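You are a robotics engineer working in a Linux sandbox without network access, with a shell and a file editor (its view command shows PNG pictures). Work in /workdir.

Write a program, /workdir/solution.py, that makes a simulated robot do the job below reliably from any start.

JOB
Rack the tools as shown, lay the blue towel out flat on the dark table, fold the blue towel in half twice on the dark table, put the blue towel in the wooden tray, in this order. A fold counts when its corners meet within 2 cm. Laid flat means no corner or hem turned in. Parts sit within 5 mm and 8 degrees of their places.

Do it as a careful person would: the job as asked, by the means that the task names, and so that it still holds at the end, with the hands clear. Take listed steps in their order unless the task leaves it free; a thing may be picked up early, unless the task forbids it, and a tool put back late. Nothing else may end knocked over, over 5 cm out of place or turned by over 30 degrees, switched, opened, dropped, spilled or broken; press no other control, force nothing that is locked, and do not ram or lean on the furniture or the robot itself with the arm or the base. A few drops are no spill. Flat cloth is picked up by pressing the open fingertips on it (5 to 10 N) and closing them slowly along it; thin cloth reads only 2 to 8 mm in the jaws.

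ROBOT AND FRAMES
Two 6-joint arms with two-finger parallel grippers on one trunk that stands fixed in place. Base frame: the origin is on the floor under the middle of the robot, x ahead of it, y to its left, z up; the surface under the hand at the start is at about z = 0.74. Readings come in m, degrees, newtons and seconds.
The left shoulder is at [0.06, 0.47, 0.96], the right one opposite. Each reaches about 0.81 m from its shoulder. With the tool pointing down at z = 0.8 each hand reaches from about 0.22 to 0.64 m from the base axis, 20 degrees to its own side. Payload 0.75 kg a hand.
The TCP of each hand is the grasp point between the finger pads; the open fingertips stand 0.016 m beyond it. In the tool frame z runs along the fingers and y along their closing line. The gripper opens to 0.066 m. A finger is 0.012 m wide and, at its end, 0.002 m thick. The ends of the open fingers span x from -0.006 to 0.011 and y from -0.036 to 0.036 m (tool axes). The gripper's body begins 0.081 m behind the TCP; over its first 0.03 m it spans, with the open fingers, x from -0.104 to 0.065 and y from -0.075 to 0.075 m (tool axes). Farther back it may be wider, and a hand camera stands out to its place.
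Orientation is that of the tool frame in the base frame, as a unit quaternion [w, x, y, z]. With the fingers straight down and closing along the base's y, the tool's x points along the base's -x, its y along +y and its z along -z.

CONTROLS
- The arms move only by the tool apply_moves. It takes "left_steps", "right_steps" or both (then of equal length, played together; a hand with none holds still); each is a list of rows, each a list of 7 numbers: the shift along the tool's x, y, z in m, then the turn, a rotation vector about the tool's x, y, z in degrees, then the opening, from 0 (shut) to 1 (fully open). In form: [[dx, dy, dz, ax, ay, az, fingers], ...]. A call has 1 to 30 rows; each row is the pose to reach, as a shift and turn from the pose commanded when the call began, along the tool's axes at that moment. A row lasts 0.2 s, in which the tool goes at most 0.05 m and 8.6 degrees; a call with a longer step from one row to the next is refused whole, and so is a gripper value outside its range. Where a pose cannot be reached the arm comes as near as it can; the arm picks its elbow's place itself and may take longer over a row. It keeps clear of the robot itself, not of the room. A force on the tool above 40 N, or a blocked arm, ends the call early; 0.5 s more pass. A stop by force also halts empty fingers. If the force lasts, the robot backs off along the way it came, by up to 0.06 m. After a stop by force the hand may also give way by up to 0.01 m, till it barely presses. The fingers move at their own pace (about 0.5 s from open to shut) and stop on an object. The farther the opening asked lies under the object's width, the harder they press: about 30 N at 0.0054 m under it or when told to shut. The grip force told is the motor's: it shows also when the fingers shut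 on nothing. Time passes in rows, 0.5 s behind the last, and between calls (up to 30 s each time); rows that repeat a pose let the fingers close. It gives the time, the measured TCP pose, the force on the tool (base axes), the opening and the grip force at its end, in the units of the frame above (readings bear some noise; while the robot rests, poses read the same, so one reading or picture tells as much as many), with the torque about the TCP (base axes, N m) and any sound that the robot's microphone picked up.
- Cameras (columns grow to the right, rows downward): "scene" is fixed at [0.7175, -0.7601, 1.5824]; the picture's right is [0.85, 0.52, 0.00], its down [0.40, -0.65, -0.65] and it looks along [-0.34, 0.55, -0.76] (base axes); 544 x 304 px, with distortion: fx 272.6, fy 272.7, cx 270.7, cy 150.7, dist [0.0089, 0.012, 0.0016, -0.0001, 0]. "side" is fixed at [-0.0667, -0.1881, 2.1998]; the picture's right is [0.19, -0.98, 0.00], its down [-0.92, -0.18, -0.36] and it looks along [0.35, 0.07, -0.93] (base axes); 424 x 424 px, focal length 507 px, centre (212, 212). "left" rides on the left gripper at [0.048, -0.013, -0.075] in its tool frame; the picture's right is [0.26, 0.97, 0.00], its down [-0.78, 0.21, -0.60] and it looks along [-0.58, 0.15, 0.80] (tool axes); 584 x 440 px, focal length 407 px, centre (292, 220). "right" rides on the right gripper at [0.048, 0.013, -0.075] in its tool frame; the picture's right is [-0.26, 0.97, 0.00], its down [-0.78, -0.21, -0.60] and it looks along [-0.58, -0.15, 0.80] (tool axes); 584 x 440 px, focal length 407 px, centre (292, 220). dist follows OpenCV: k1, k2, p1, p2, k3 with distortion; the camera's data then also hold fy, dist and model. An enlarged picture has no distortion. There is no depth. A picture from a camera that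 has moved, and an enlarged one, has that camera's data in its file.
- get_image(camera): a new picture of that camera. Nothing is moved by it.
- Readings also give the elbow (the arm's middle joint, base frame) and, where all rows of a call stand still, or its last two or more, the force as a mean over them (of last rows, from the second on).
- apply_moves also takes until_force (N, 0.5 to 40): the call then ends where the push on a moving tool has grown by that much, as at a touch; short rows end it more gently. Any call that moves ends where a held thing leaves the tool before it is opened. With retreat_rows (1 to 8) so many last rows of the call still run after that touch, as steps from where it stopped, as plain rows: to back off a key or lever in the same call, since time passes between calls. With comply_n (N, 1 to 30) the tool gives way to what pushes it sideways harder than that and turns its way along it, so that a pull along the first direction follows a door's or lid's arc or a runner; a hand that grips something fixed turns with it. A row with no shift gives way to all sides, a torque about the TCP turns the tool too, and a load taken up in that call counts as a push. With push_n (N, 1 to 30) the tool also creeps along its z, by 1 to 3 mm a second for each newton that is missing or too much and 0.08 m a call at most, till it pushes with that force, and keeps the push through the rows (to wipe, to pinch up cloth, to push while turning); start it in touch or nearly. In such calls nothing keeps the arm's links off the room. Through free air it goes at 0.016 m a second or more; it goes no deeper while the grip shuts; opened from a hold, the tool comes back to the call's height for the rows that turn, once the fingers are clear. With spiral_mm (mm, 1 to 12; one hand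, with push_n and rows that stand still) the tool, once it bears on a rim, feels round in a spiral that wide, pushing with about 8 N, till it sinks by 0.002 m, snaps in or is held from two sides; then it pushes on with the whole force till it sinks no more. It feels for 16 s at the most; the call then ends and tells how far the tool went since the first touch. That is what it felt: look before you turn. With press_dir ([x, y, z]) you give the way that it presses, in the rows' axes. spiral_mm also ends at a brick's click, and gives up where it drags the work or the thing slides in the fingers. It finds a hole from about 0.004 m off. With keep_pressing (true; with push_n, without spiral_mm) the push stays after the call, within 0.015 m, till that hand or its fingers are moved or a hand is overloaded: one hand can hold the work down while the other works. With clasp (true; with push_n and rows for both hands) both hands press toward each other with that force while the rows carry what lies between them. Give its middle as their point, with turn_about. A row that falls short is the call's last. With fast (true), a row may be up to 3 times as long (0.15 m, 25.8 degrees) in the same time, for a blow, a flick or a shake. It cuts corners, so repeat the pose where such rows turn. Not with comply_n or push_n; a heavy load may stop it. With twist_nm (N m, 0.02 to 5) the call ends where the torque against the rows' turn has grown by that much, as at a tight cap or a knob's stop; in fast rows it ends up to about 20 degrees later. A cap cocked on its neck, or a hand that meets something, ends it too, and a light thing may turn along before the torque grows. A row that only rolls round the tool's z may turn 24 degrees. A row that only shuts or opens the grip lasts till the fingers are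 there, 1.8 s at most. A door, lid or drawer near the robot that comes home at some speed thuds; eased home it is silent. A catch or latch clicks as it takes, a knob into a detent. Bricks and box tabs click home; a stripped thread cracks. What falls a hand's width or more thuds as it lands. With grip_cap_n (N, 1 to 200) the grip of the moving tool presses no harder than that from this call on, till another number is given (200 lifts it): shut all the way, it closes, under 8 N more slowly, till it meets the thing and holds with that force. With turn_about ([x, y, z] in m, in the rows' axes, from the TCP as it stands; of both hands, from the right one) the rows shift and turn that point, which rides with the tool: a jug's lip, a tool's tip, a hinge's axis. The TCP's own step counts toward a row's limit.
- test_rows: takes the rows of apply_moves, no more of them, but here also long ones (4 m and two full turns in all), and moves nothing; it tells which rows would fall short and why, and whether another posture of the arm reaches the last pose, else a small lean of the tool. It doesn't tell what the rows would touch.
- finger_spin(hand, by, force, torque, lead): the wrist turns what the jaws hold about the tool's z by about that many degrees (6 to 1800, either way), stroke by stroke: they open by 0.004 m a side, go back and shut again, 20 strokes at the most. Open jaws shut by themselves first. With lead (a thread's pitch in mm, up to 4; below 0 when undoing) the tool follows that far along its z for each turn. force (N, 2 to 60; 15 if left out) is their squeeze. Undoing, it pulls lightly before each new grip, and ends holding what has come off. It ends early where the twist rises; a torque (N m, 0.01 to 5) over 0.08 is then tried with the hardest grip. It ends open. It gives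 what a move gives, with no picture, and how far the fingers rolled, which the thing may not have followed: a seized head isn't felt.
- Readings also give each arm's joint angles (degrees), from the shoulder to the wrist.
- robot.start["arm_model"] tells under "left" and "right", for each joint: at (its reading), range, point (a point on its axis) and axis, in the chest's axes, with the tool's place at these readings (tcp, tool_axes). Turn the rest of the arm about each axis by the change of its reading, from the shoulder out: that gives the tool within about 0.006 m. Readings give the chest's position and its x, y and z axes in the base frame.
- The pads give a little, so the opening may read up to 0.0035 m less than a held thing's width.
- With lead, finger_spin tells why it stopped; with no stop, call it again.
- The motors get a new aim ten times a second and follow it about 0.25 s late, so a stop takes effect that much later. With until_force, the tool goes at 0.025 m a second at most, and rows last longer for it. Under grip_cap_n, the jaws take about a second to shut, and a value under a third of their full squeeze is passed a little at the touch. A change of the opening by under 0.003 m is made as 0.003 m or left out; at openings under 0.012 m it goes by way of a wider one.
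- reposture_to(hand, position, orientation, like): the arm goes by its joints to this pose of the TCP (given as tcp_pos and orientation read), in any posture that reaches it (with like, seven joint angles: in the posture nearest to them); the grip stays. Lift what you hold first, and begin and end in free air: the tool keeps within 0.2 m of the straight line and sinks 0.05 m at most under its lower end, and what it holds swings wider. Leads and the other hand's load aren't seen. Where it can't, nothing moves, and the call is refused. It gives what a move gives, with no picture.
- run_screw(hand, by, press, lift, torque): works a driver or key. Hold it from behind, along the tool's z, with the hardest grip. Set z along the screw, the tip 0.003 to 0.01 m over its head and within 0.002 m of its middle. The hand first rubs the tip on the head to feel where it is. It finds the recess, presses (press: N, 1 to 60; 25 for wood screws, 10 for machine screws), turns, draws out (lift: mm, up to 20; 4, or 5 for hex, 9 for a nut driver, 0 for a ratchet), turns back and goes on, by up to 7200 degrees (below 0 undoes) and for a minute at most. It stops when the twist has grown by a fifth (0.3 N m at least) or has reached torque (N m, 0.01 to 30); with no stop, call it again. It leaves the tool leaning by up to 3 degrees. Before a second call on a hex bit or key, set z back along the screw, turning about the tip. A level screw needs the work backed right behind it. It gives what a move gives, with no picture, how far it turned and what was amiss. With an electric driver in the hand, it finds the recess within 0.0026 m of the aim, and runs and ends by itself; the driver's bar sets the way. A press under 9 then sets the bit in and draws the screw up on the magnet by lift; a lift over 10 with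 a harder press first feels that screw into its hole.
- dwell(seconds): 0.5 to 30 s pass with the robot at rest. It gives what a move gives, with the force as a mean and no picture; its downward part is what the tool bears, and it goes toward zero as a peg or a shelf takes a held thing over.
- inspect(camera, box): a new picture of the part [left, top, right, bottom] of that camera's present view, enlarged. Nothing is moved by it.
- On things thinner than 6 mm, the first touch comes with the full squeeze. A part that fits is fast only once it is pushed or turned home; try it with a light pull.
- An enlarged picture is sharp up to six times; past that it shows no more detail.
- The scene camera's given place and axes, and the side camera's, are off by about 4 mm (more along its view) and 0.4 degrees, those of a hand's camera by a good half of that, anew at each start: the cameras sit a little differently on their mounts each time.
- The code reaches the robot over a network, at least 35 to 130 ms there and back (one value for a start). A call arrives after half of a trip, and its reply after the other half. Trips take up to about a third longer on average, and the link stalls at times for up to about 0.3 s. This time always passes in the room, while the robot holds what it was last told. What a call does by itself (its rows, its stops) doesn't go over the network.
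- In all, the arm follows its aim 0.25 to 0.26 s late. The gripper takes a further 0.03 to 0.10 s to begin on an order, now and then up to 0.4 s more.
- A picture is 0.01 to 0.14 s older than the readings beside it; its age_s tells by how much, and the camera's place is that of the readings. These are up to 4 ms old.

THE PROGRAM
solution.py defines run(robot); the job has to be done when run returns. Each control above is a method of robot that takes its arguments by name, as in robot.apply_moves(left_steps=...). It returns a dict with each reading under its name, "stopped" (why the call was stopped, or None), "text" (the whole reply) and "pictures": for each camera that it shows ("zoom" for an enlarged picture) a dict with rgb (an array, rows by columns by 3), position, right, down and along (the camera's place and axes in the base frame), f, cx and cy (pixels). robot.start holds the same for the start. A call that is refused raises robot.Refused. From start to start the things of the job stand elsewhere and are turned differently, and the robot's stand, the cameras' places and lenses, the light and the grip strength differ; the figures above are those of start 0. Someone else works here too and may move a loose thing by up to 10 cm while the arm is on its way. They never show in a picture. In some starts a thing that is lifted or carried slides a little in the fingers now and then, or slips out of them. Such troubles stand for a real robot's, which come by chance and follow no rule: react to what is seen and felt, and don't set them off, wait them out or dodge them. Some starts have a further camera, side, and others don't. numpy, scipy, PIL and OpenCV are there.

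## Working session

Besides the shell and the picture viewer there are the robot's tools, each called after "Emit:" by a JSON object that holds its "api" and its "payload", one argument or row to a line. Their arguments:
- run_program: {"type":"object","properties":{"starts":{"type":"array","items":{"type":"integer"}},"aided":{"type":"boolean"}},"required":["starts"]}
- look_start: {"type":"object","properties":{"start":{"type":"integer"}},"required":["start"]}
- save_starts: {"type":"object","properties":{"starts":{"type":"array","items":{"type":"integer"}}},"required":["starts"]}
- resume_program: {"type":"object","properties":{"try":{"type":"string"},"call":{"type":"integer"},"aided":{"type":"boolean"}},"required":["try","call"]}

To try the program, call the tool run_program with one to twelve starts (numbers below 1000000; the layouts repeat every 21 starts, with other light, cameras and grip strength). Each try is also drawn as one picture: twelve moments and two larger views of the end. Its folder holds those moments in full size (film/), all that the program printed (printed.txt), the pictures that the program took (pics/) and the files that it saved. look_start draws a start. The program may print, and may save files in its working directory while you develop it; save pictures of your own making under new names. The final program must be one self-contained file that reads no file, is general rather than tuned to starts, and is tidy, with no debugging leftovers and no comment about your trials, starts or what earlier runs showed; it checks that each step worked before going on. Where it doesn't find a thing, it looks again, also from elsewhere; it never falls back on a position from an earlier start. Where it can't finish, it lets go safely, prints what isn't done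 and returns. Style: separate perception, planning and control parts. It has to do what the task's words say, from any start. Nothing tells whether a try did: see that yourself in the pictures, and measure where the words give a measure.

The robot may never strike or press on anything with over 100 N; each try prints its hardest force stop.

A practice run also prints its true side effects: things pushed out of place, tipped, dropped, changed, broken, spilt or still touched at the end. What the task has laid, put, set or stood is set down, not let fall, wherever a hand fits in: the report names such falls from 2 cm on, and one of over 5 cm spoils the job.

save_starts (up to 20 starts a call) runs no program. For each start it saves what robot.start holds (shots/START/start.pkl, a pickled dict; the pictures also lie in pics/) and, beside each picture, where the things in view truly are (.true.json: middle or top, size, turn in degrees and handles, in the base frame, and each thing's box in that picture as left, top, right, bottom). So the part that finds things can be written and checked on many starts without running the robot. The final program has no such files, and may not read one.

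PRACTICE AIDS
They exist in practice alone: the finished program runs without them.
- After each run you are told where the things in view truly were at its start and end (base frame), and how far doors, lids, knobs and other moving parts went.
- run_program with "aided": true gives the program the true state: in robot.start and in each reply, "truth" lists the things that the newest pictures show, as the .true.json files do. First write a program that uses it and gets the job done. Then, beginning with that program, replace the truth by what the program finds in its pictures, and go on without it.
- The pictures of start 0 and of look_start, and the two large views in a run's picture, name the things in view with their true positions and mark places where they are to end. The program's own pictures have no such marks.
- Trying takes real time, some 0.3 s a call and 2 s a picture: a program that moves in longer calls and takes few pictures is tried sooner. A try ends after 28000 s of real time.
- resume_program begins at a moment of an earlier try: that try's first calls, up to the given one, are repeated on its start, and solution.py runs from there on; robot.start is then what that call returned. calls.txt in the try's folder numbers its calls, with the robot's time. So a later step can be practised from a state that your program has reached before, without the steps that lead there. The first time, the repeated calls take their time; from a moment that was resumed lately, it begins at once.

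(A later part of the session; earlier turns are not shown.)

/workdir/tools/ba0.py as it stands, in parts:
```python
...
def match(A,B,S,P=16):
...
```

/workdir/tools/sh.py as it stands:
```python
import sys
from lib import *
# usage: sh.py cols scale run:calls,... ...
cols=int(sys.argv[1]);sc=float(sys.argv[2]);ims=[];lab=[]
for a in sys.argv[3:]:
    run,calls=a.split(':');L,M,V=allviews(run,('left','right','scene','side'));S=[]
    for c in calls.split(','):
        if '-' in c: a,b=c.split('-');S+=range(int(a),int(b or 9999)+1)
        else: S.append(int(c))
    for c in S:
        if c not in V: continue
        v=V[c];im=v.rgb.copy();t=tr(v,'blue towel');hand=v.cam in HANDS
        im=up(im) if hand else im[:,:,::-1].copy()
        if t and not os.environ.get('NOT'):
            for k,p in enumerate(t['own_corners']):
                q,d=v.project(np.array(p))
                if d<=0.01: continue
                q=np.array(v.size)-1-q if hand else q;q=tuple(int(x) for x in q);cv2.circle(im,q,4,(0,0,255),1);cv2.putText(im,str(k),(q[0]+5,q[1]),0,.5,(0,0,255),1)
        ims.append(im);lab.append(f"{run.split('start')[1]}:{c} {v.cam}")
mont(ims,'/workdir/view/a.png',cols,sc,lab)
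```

View /workdir/view/a.png

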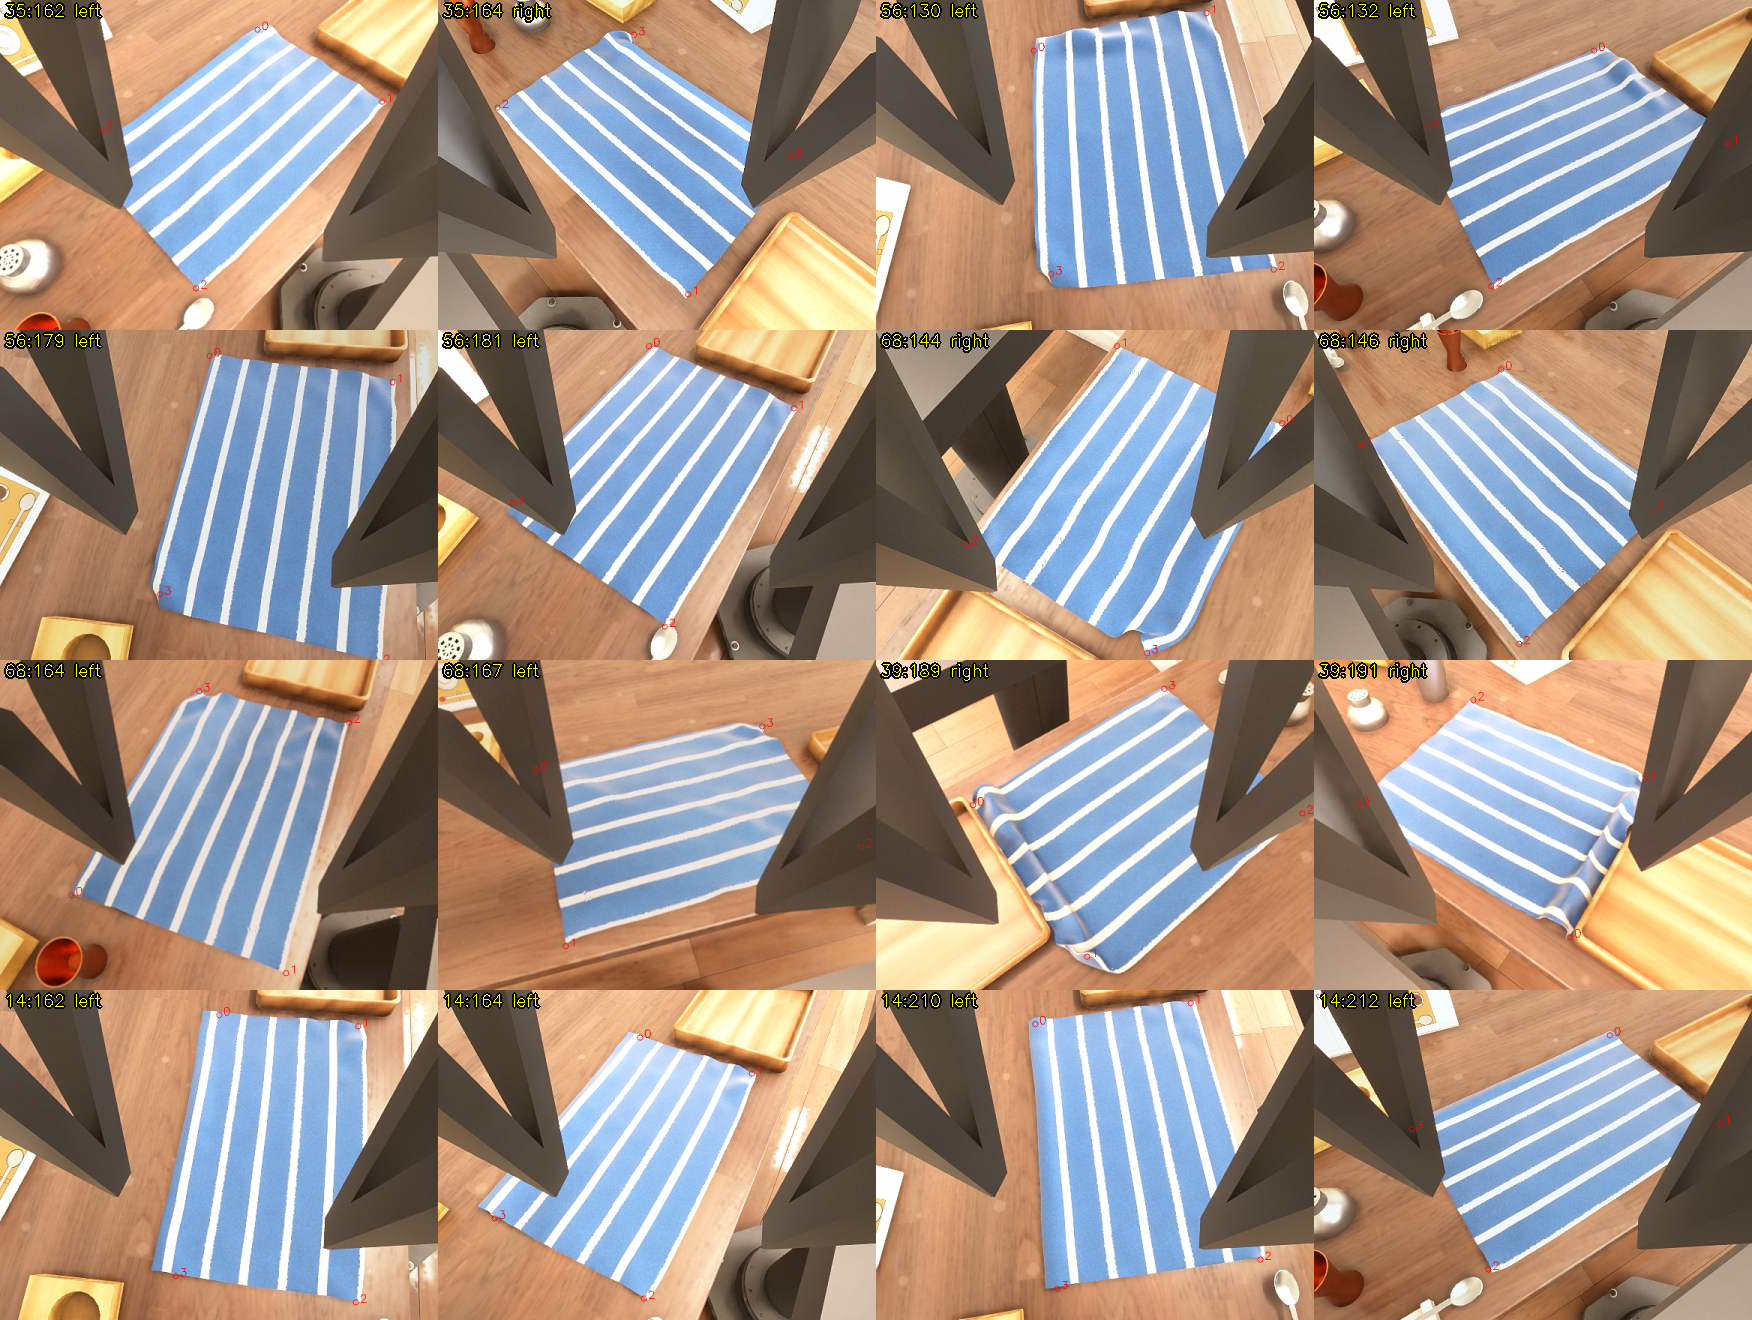

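```bash
cd /workdir/tools; rm -f ../view/a.png; python3 sh.py 5 .6 045_start35:113-114,145-146,195-196 045_start56:115-116,164-165,213-214 045_start68:129-130 045_start39:174-175 045_start14:113-114,147-148,195-196 045_start5:86-87 045_start26:208-209 045_start89:82-83 2>&1 | tail -3; grep -hE "hung|edge|pinched" ../runs/045_start14/o.txt ../runs/045_start56/o.txt | tail -22 | sed -E 's/array//g' | cut -c1-200
```

```text
[176 332s] hung [ 527 -101  774] [506 -93 974] [508 264 999] [510 271 777] open 0.14
[181 339s] edge [ 428 -103  741] [236 -97 741] [238 265 763] [424 272 741] open 0.81 [([234., 246., 764.]), ([235., -80., 762.])]
[220 404s] pinched left 2.6/25 right 2.9/9
[226 410s] hung [215 -96 784] [230 -96 813] [216 277 826] [208 277 791] open 0.13
[251 453s] pinched left 3.5/23
[256 461s] hung [260  55 788] [239  61 812] [278  71 818] [274  51 789] open 0.11
[278 500s] pinched right 3.8/16
[19 40s] pinched right 2.8/33
[29 67s] tip Corner(place=([ 0.3726, -0.0247]), inward=([ 0.9173, -0.3981]), long_edge=([0.9268, 0.3755]), flaw=np.float64(0.3770984504819302)) 0.2802156915683518 [452 -26 752] [379 -23 741] [567  -8 
[39 88s] pinched right 2.5/20
[51 121s] tip Corner(place=([0.4015, 0.1431]), inward=([ 0.4453, -0.8954]), long_edge=([ 0.9343, -0.3565]), flaw=np.float64(0.5503851596650003)) 0.36450966182555006 [442 -52 743] [ 636 -131  744] [437
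[57 135s] pinched left 2.2/26
[65 155s] hung [296  -2 830] [ 244  -72 1011] [176 164 825] [ 236  256 1015] open 0.36
[90 203s] pinched left 2.8/14 right 4.5/17
[96 210s] hung [513 -80 809] [511 -53 983] [498 251 983] [505 237 778] open 0.21
[101 217s] edge [413 -92 742] [238 -58 754] [230 249 749] [439 214 741] open 0.77 [([235., 224., 764.]), ([234., -57., 757.])]
[139 285s] pinched left 2.8/14 right 2.5/14
[145 292s] hung [ 509 -111  783] [505 -91 975] [499 265 982] [498 245 792] open 0.13
[150 300s] edge [ 455 -109  741] [237 -96 743] [232 263 747] [438 239 741] open 0.83 [([235., 240., 764.]), ([238., -75., 763.])]
[188 365s] pinched left 2.8/14 right 9.5/10
[194 372s] hung [ 511 -101  775] [502 -92 973] [502 268 980] [499 257 792] open 0.14
[199 379s] edge [ 455 -109  741] [ 234 -100  739] [234 267 746] [420 230 742] open 0.85 [([236., 245., 764.]), ([237., -80., 761.])]
```

View /workdir/view/a.png

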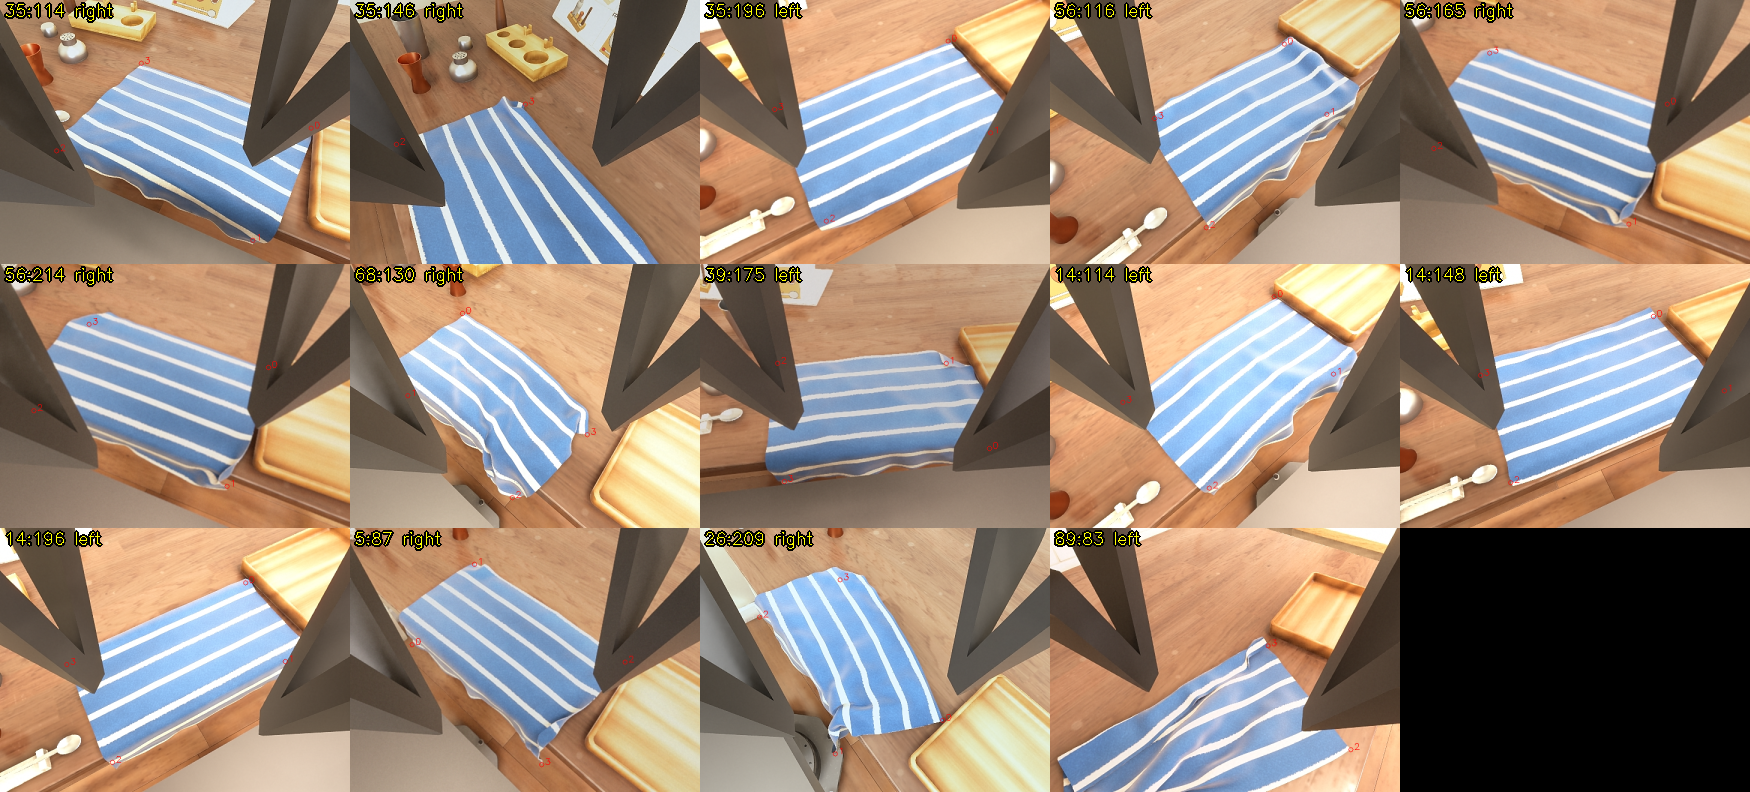

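```bash
cd /workdir; python3 - <<'E'
import re,glob,numpy as np
for f in sorted(glob.glob('runs/04[2-9]*/o.txt')):
    for l in open(f):
        m=re.match(r'\[(\d+) (\d+)s\] MAP area (\S+) misfit (\S+) \[(.*?)\] \[(.*?)\] (\[.*\]) open (\S+)',l)
        if m and float(m[3])>.93:
            c=np.array([[int(x) for x in re.findall(r'-?\d+',p)] for p in re.findall(r'\[.*?\]',m[7])])
            e=np.linalg.norm(c-np.roll(c,-1,0),axis=1).round()
            print(f.split('/')[1],m[1],m[3],m[4],m[5],re.sub(r'np.float64|[(), ]+',' ',m[6]).split(),'true',e,c[:,2]-741,m[8])
E
cat src/p_survey.py | cut -c1-210; sed -n 150,190p src/d_thing_sight.py | cut -c1-210
```

```text
042_start25 182 1.035 0.0442 0.3895 0.2862 ['1.3', '0.6', '1.5', '3.3'] true [260. 285. 252. 360.] [ 2 43  0 21] 0.91
042_start35 82 0.953 0.0246 0.3794 0.2665 ['0.7', '1.0', '0.3', '1.8', '1.9'] true [239. 334. 249. 363.] [ 5  0  0 12] 0.87
042_start47 155 1.043 0.0159 0.3785 0.2801 ['0.3', '0.8', '0.4', '0.6'] true [270. 368. 266. 364.] [5 3 5 4] 0.97
042_start5 190 0.999 0.0335 0.375  0.2745 ['1.8', '0.3', '0.5', '2.1'] true [272. 334. 225. 338.] [0 0 0 0] 0.92
042_start56 119 1.044 0.0197 0.389  0.2762 ['1.0', '0.4', '0.3', '1.5'] true [263. 367. 272. 360.] [ 2 18  0  0] 0.98
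042_start68 123 0.944 0.0340 0.3641 0.2805 ['0.3', '1.2', '0.3', '3.3'] true [264. 297. 244. 367.] [0 3 2 0] 0.88
042_start77 128 1.049 0.0124 0.3761 0.2791 ['0.3', '0.4', '0.4', '0.7'] true [272. 365. 264. 367.] [ 0 12  0  7] 0.99
042_start98 108 0.994 0.0569 0.3855 0.2789 ['0.6', '0.4', '0.3', '1.7', '2.8'] true [214. 360. 271. 371.] [0 4 0 4] 0.93
042_start98 155 0.937 0.0169 0.3866 0.2531 ['1.2', '0.5', '0.3', '1.4', '3.9'] true [241. 369. 249. 362.] [0 4 0 5] 0.87
042_start98 185 1.046 0.0329 0.3825 0.2871 ['0.4', '0.4', '0.7', '0.4'] true [245. 367. 276. 369.] [0 5 4 7] 0.97
045_start14 148 0.948 0.0105 0.3825 0.252  ['0.5', '0.3', '0.4', '1.2'] true [209. 373. 208. 370.] [0 0 0 0] 0.87
045_start14 164 0.945 0.0108 0.3824 0.2458 ['0.2', '0.0', '0.3', '1.0'] true [206. 372. 202. 376.] [0 0 0 0] 0.89
045_start14 212 1.007 0.0105 0.3843 0.2622 ['0.3', '0.6', '0.3', '0.7'] true [240. 373. 233. 374.] [0 0 0 0] 0.94
045_start35 146 0.937 0.0273 0.3947 0.2485 ['1.0', '0.7', '0.9', '1.9'] true [240. 372. 240. 336.] [0 0 0 4] 0.86
045_start35 164 0.945 0.0161 0.3812 0.2512 ['0.4', '0.4', '0.5', '1.4'] true [238. 370. 246. 318.] [ 0  0  0 18] 0.89
045_start35 214 1.075 0.0081 0.3795 0.279  ['0.3', '0.3', '0.5', '0.5'] true [270. 373. 267. 370.] [4 0 0 9] 1.0
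045_start39 191 0.983 0.0301 0.3589 0.28   ['0.4', '1.2', '0.5', '3.7', '1.8'] true [236. 334. 268. 336.] [ 0 32  7  0] 0.93
045_start5 106 1.069 0.0145 0.3819 0.2802 ['0.3', '0.4', '0.4', '0.6'] true [271. 370. 269. 362.] [0 0 0 0] 1.0
045_start56 132 1.051 0.0282 0.3837 0.2802 ['0.4', '1.1', '0.5', '1.6', '1.7'] true [267. 369. 254. 318.] [0 0 0 0] 0.98
045_start56 181 1.078 0.0224 0.3877 0.2793 ['0.4', '0.5', '0.6', '1.5', '1.6'] true [274. 370. 255. 359.] [0 0 0 0] 1.0
045_start68 146 1.047 0.0316 0.3752 0.2801 ['0.4', '0.4', '5.2', '9.5'] true [273. 367. 239. 368.] [3 0 7 1] 0.97
045_start68 167 1.050 0.0262 0.3764 0.2787 ['0.3', '0.3', '2.4', '0.3'] true [274. 367. 247. 373.] [3 0 7 1] 0.98
046_start5 7 1.068 0.0102 0.3773 0.2787 ['0.3', '0.4', '0.7', '0.7'] true [271. 370. 269. 362.] [0 0 0 0] 1.0
047_start5 11 1.068 0.0117 0.3795 0.2805 ['0.3', '0.2', '0.5', '1.0'] true [271. 370. 269. 362.] [0 0 0 0] 1.0
# ======================================================================================
# Control: first look round
# ======================================================================================

# Views for the calibration and the first search: spot on the table (y toward the hand's own
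# side), yaw (toward that side), pitch, distance and lean.
SURVEY = (((0.46, 0.06), -55.0, 32.0, 0.42, 0.0),
          ((0.47, 0.16), -100.0, 18.0, 0.38, 10.0),
          ((0.42, 0.36), -120.0, 12.0, 0.38, -10.0),
          ((0.58, 0.26), -25.0, 28.0, 0.40, 12.0),
          ((0.38, 0.22), -20.0, 2.0, 0.34, -12.0),
          ((0.45, 0.44), 35.0, 15.0, 0.38, 0.0),
          ((0.55, 0.46), 0.0, 26.0, 0.40, -12.0),
          ((0.38, 0.50), -15.0, 10.0, 0.42, 0.0),
          ((0.38, 0.48), -85.0, 10.0, 0.42, 0.0))


def survey(body):
    """Look over the table with both hands and calibrate the arms on those views."""
    views = []
    for (x, y), yaw, pitch, distance, lean in SURVEY:
        goals = {hand: model.inverse(model.looking_at((x, SIDE[hand] * y, TABLE_Z), SIDE[hand] * yaw, pitch, distance, SIDE[hand] * lean))
                 for hand, model in body.models.items()}
        body.glide(goals, hold=2, grips=dict.fromkeys(HANDS, MAX_OPENING))
        views += [body.look(hand) for hand in HANDS]
    matches = calibrate(body.models, views)
    body.room.wall_y = free_width(views)
    return views, matches


# Where on the table each thing is sought at first, as two corners, and the least fit by which it counts as seen.
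TOOL_AREA = ((0.27, -0.15), (0.72, 0.66))
AREAS = dict(dict.fromkeys(SHAPES, TOOL_AREA), leaflet=((0.60, -0.20), (0.95, 0.60)), tray=((0.30, -0.65), (0.72, -0.05)))
LEAST_FIT = dict(dict.fromkeys(SHAPES, 0.5), stand=0.7, strainer=0.42, spoon=0.28)


class Things:
    """Where the rigid things are, as last seen; the room's solids follow."""

    def __init__(self, body):
        self.body, self.poses = body, {}

    def put(self, name, pose):
        self.poses[name] = pose
        self.body.room.solids[name] = solids_of(SHAPES[name], pose)

    def forget(self, name):
        self.poses.pop(name, None)
        self.body.room.solids.pop(name, None)

    def view_of(self, target, distance, pitch=15.0, avoid=(), hands=HANDS, subject=None):
        """A view from the nearer hand that can take it, or None."""
        for hand in sorted(hands, key=lambda hand: length(target - self.body.models[hand].shoulder)):
            planner = self.body.planners[hand]
            goal = planner.viewpoint(target, distance, pitch, avoid=avoid, subject=subject)
            if goal is not None:
                self.body.travel({hand: goal}, hold=2, grips=None if len(planner.load) else {hand: MAX_OPENING})
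                return self.body.look(hand)
        return None

    def seek(self, name, views, area):
        """Whether the views show the thing standing in that area; if so, its pose is noted."""
        taken = [solid for other, solids in self.body.room.solids.items() if other != name for solid in solids]
        found = find(SHAPES[name], views, *area, taken)
        note('seek', name, found and (round(found.fit, 2), found.pose.p))  #DEV
        if found is None or found.fit < LEAST_FIT[name]:
            return False
        self.put(name, found.pose)
        return True

    def search(self, names, views):
        """Find these things in the views, and look for the missing ones from further places. Returns those not found."""
        missing = [name for name in names if not self.seek(name, views, AREAS[name])]
        for pitch, along, out in product((25.0, 8.0), (0.75, 0.5, 0.25), (0.15, 0.7)):
            if not missing:
                break
            low, high = np.array(AREAS[missing[0]])
            view = self.view_of(at_height(low + (out, along) * (high - low), TABLE_Z), 0.36, pitch)
            views = views + [view] * (view is not None)
            missing = [name for name in missing if not (view and any(self.seek(name, some, AREAS[name]) for some in ([view], views)))]
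        return missing

    def relocate(self, name, near, height=0.0):
        """Whether a thing that is not where it was is found again: round this place at first, else anywhere."""
        self.forget(name)
        self.body.room.solids[name] = [Solid(near, TABLE_Z + max(SHAPES[name].height, height), radius=0.1 + SHAPES[name].reach)]
        views = []
        for pitch in (12.0, 28.0):
            view = self.view_of(at_height(near, TABLE_Z), 0.36, pitch, [view.pose.p for view in views])
            views += [view] * (view is not None)
        return (bool(views) and self.seek(name, views, (near[:2] - 0.14, near[:2] + 0.14))) or not self.search([name], views)


def nearest_views(shape, pose, views, count=5):
    """The views that show the most of a thing at this pose from the nearest."""
    points = pose.p + shape.edges[::3, :3] @ pose.R.T
    return sorted(views, key=lambda view: -view.sees(points).mean() / length(view.pose.p - pose.p))[:count]


def find(shape, views, low, high, taken):
    """The best sighting of a thing that stands between these corners and off the solids that are taken; or None."""
    chart = Chart(low, high, max(0.0015, shape.reach / 45))
    places = chart.places()
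    allowed = np.all([np.ones(chart.shape, bool)] + [solid.ground_distance(places) > 0.008 + 0.014 * (shape.red_spot is not None) for solid in taken], 0)
    sightings = [align_standing(shape, pose, nearest_views(shape, pose, views)) for pose in likely_places(shape, views, chart, allowed, 3)]
    if shape.red_spot is not None:
        sightings = [Sighting(pose, fit * redness(views, pose.p + pose.R @ shape.red_spot)) for pose, fit in sightings]
    return max(sightings, key=lambda sighting: sighting.fit, default=None)


def align_held(shape, held, pivot, view, slide):
    """How a thing lies in the fingers, in the tool frame, if it may have slid about so far from there and swung about its pivot."""
    grip = within(view.tool, Pose(held.p + held.R @ pivot, np.eye(3)))
    found = align(shape, within(view.tool, held), [view], (slide, 0.0, slide, 0.0, 1500.0 * slide, 0.0), grip)
    return Sighting(relative(view.tool, found.pose), found.fit)


def free_width(views):
    """How far to the left the table is seen to run before a wall rises from it."""
    chart = Chart((0.27, 0.55), (0.85, 0.95), 0.004)
    seen = np.any([view.coverage(chart, sine=0.35) for view in views], 0).sum(0)
    ends = (level_field(views, chart, TABLE_Z)[..., 0].sum(0) > 0.1 * (seen + 20)) | (seen < 5)
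    return chart.place((0, np.argmax(np.append(ends, True))))[1] - 0.008


def outline_of(shape, pose):
    return pose.p + shape.edges[:, :3] @ pose.R.T


def solids_of(shape, pose):
    yaw = bearing(pose.R[:, 0])
    return [Solid(pose.p + pose.R @ (x, y, 0.0), pose.p[2] + top, (a, b), yaw, radius) for x, y, a, b, radius, top in shape.blocks]
```

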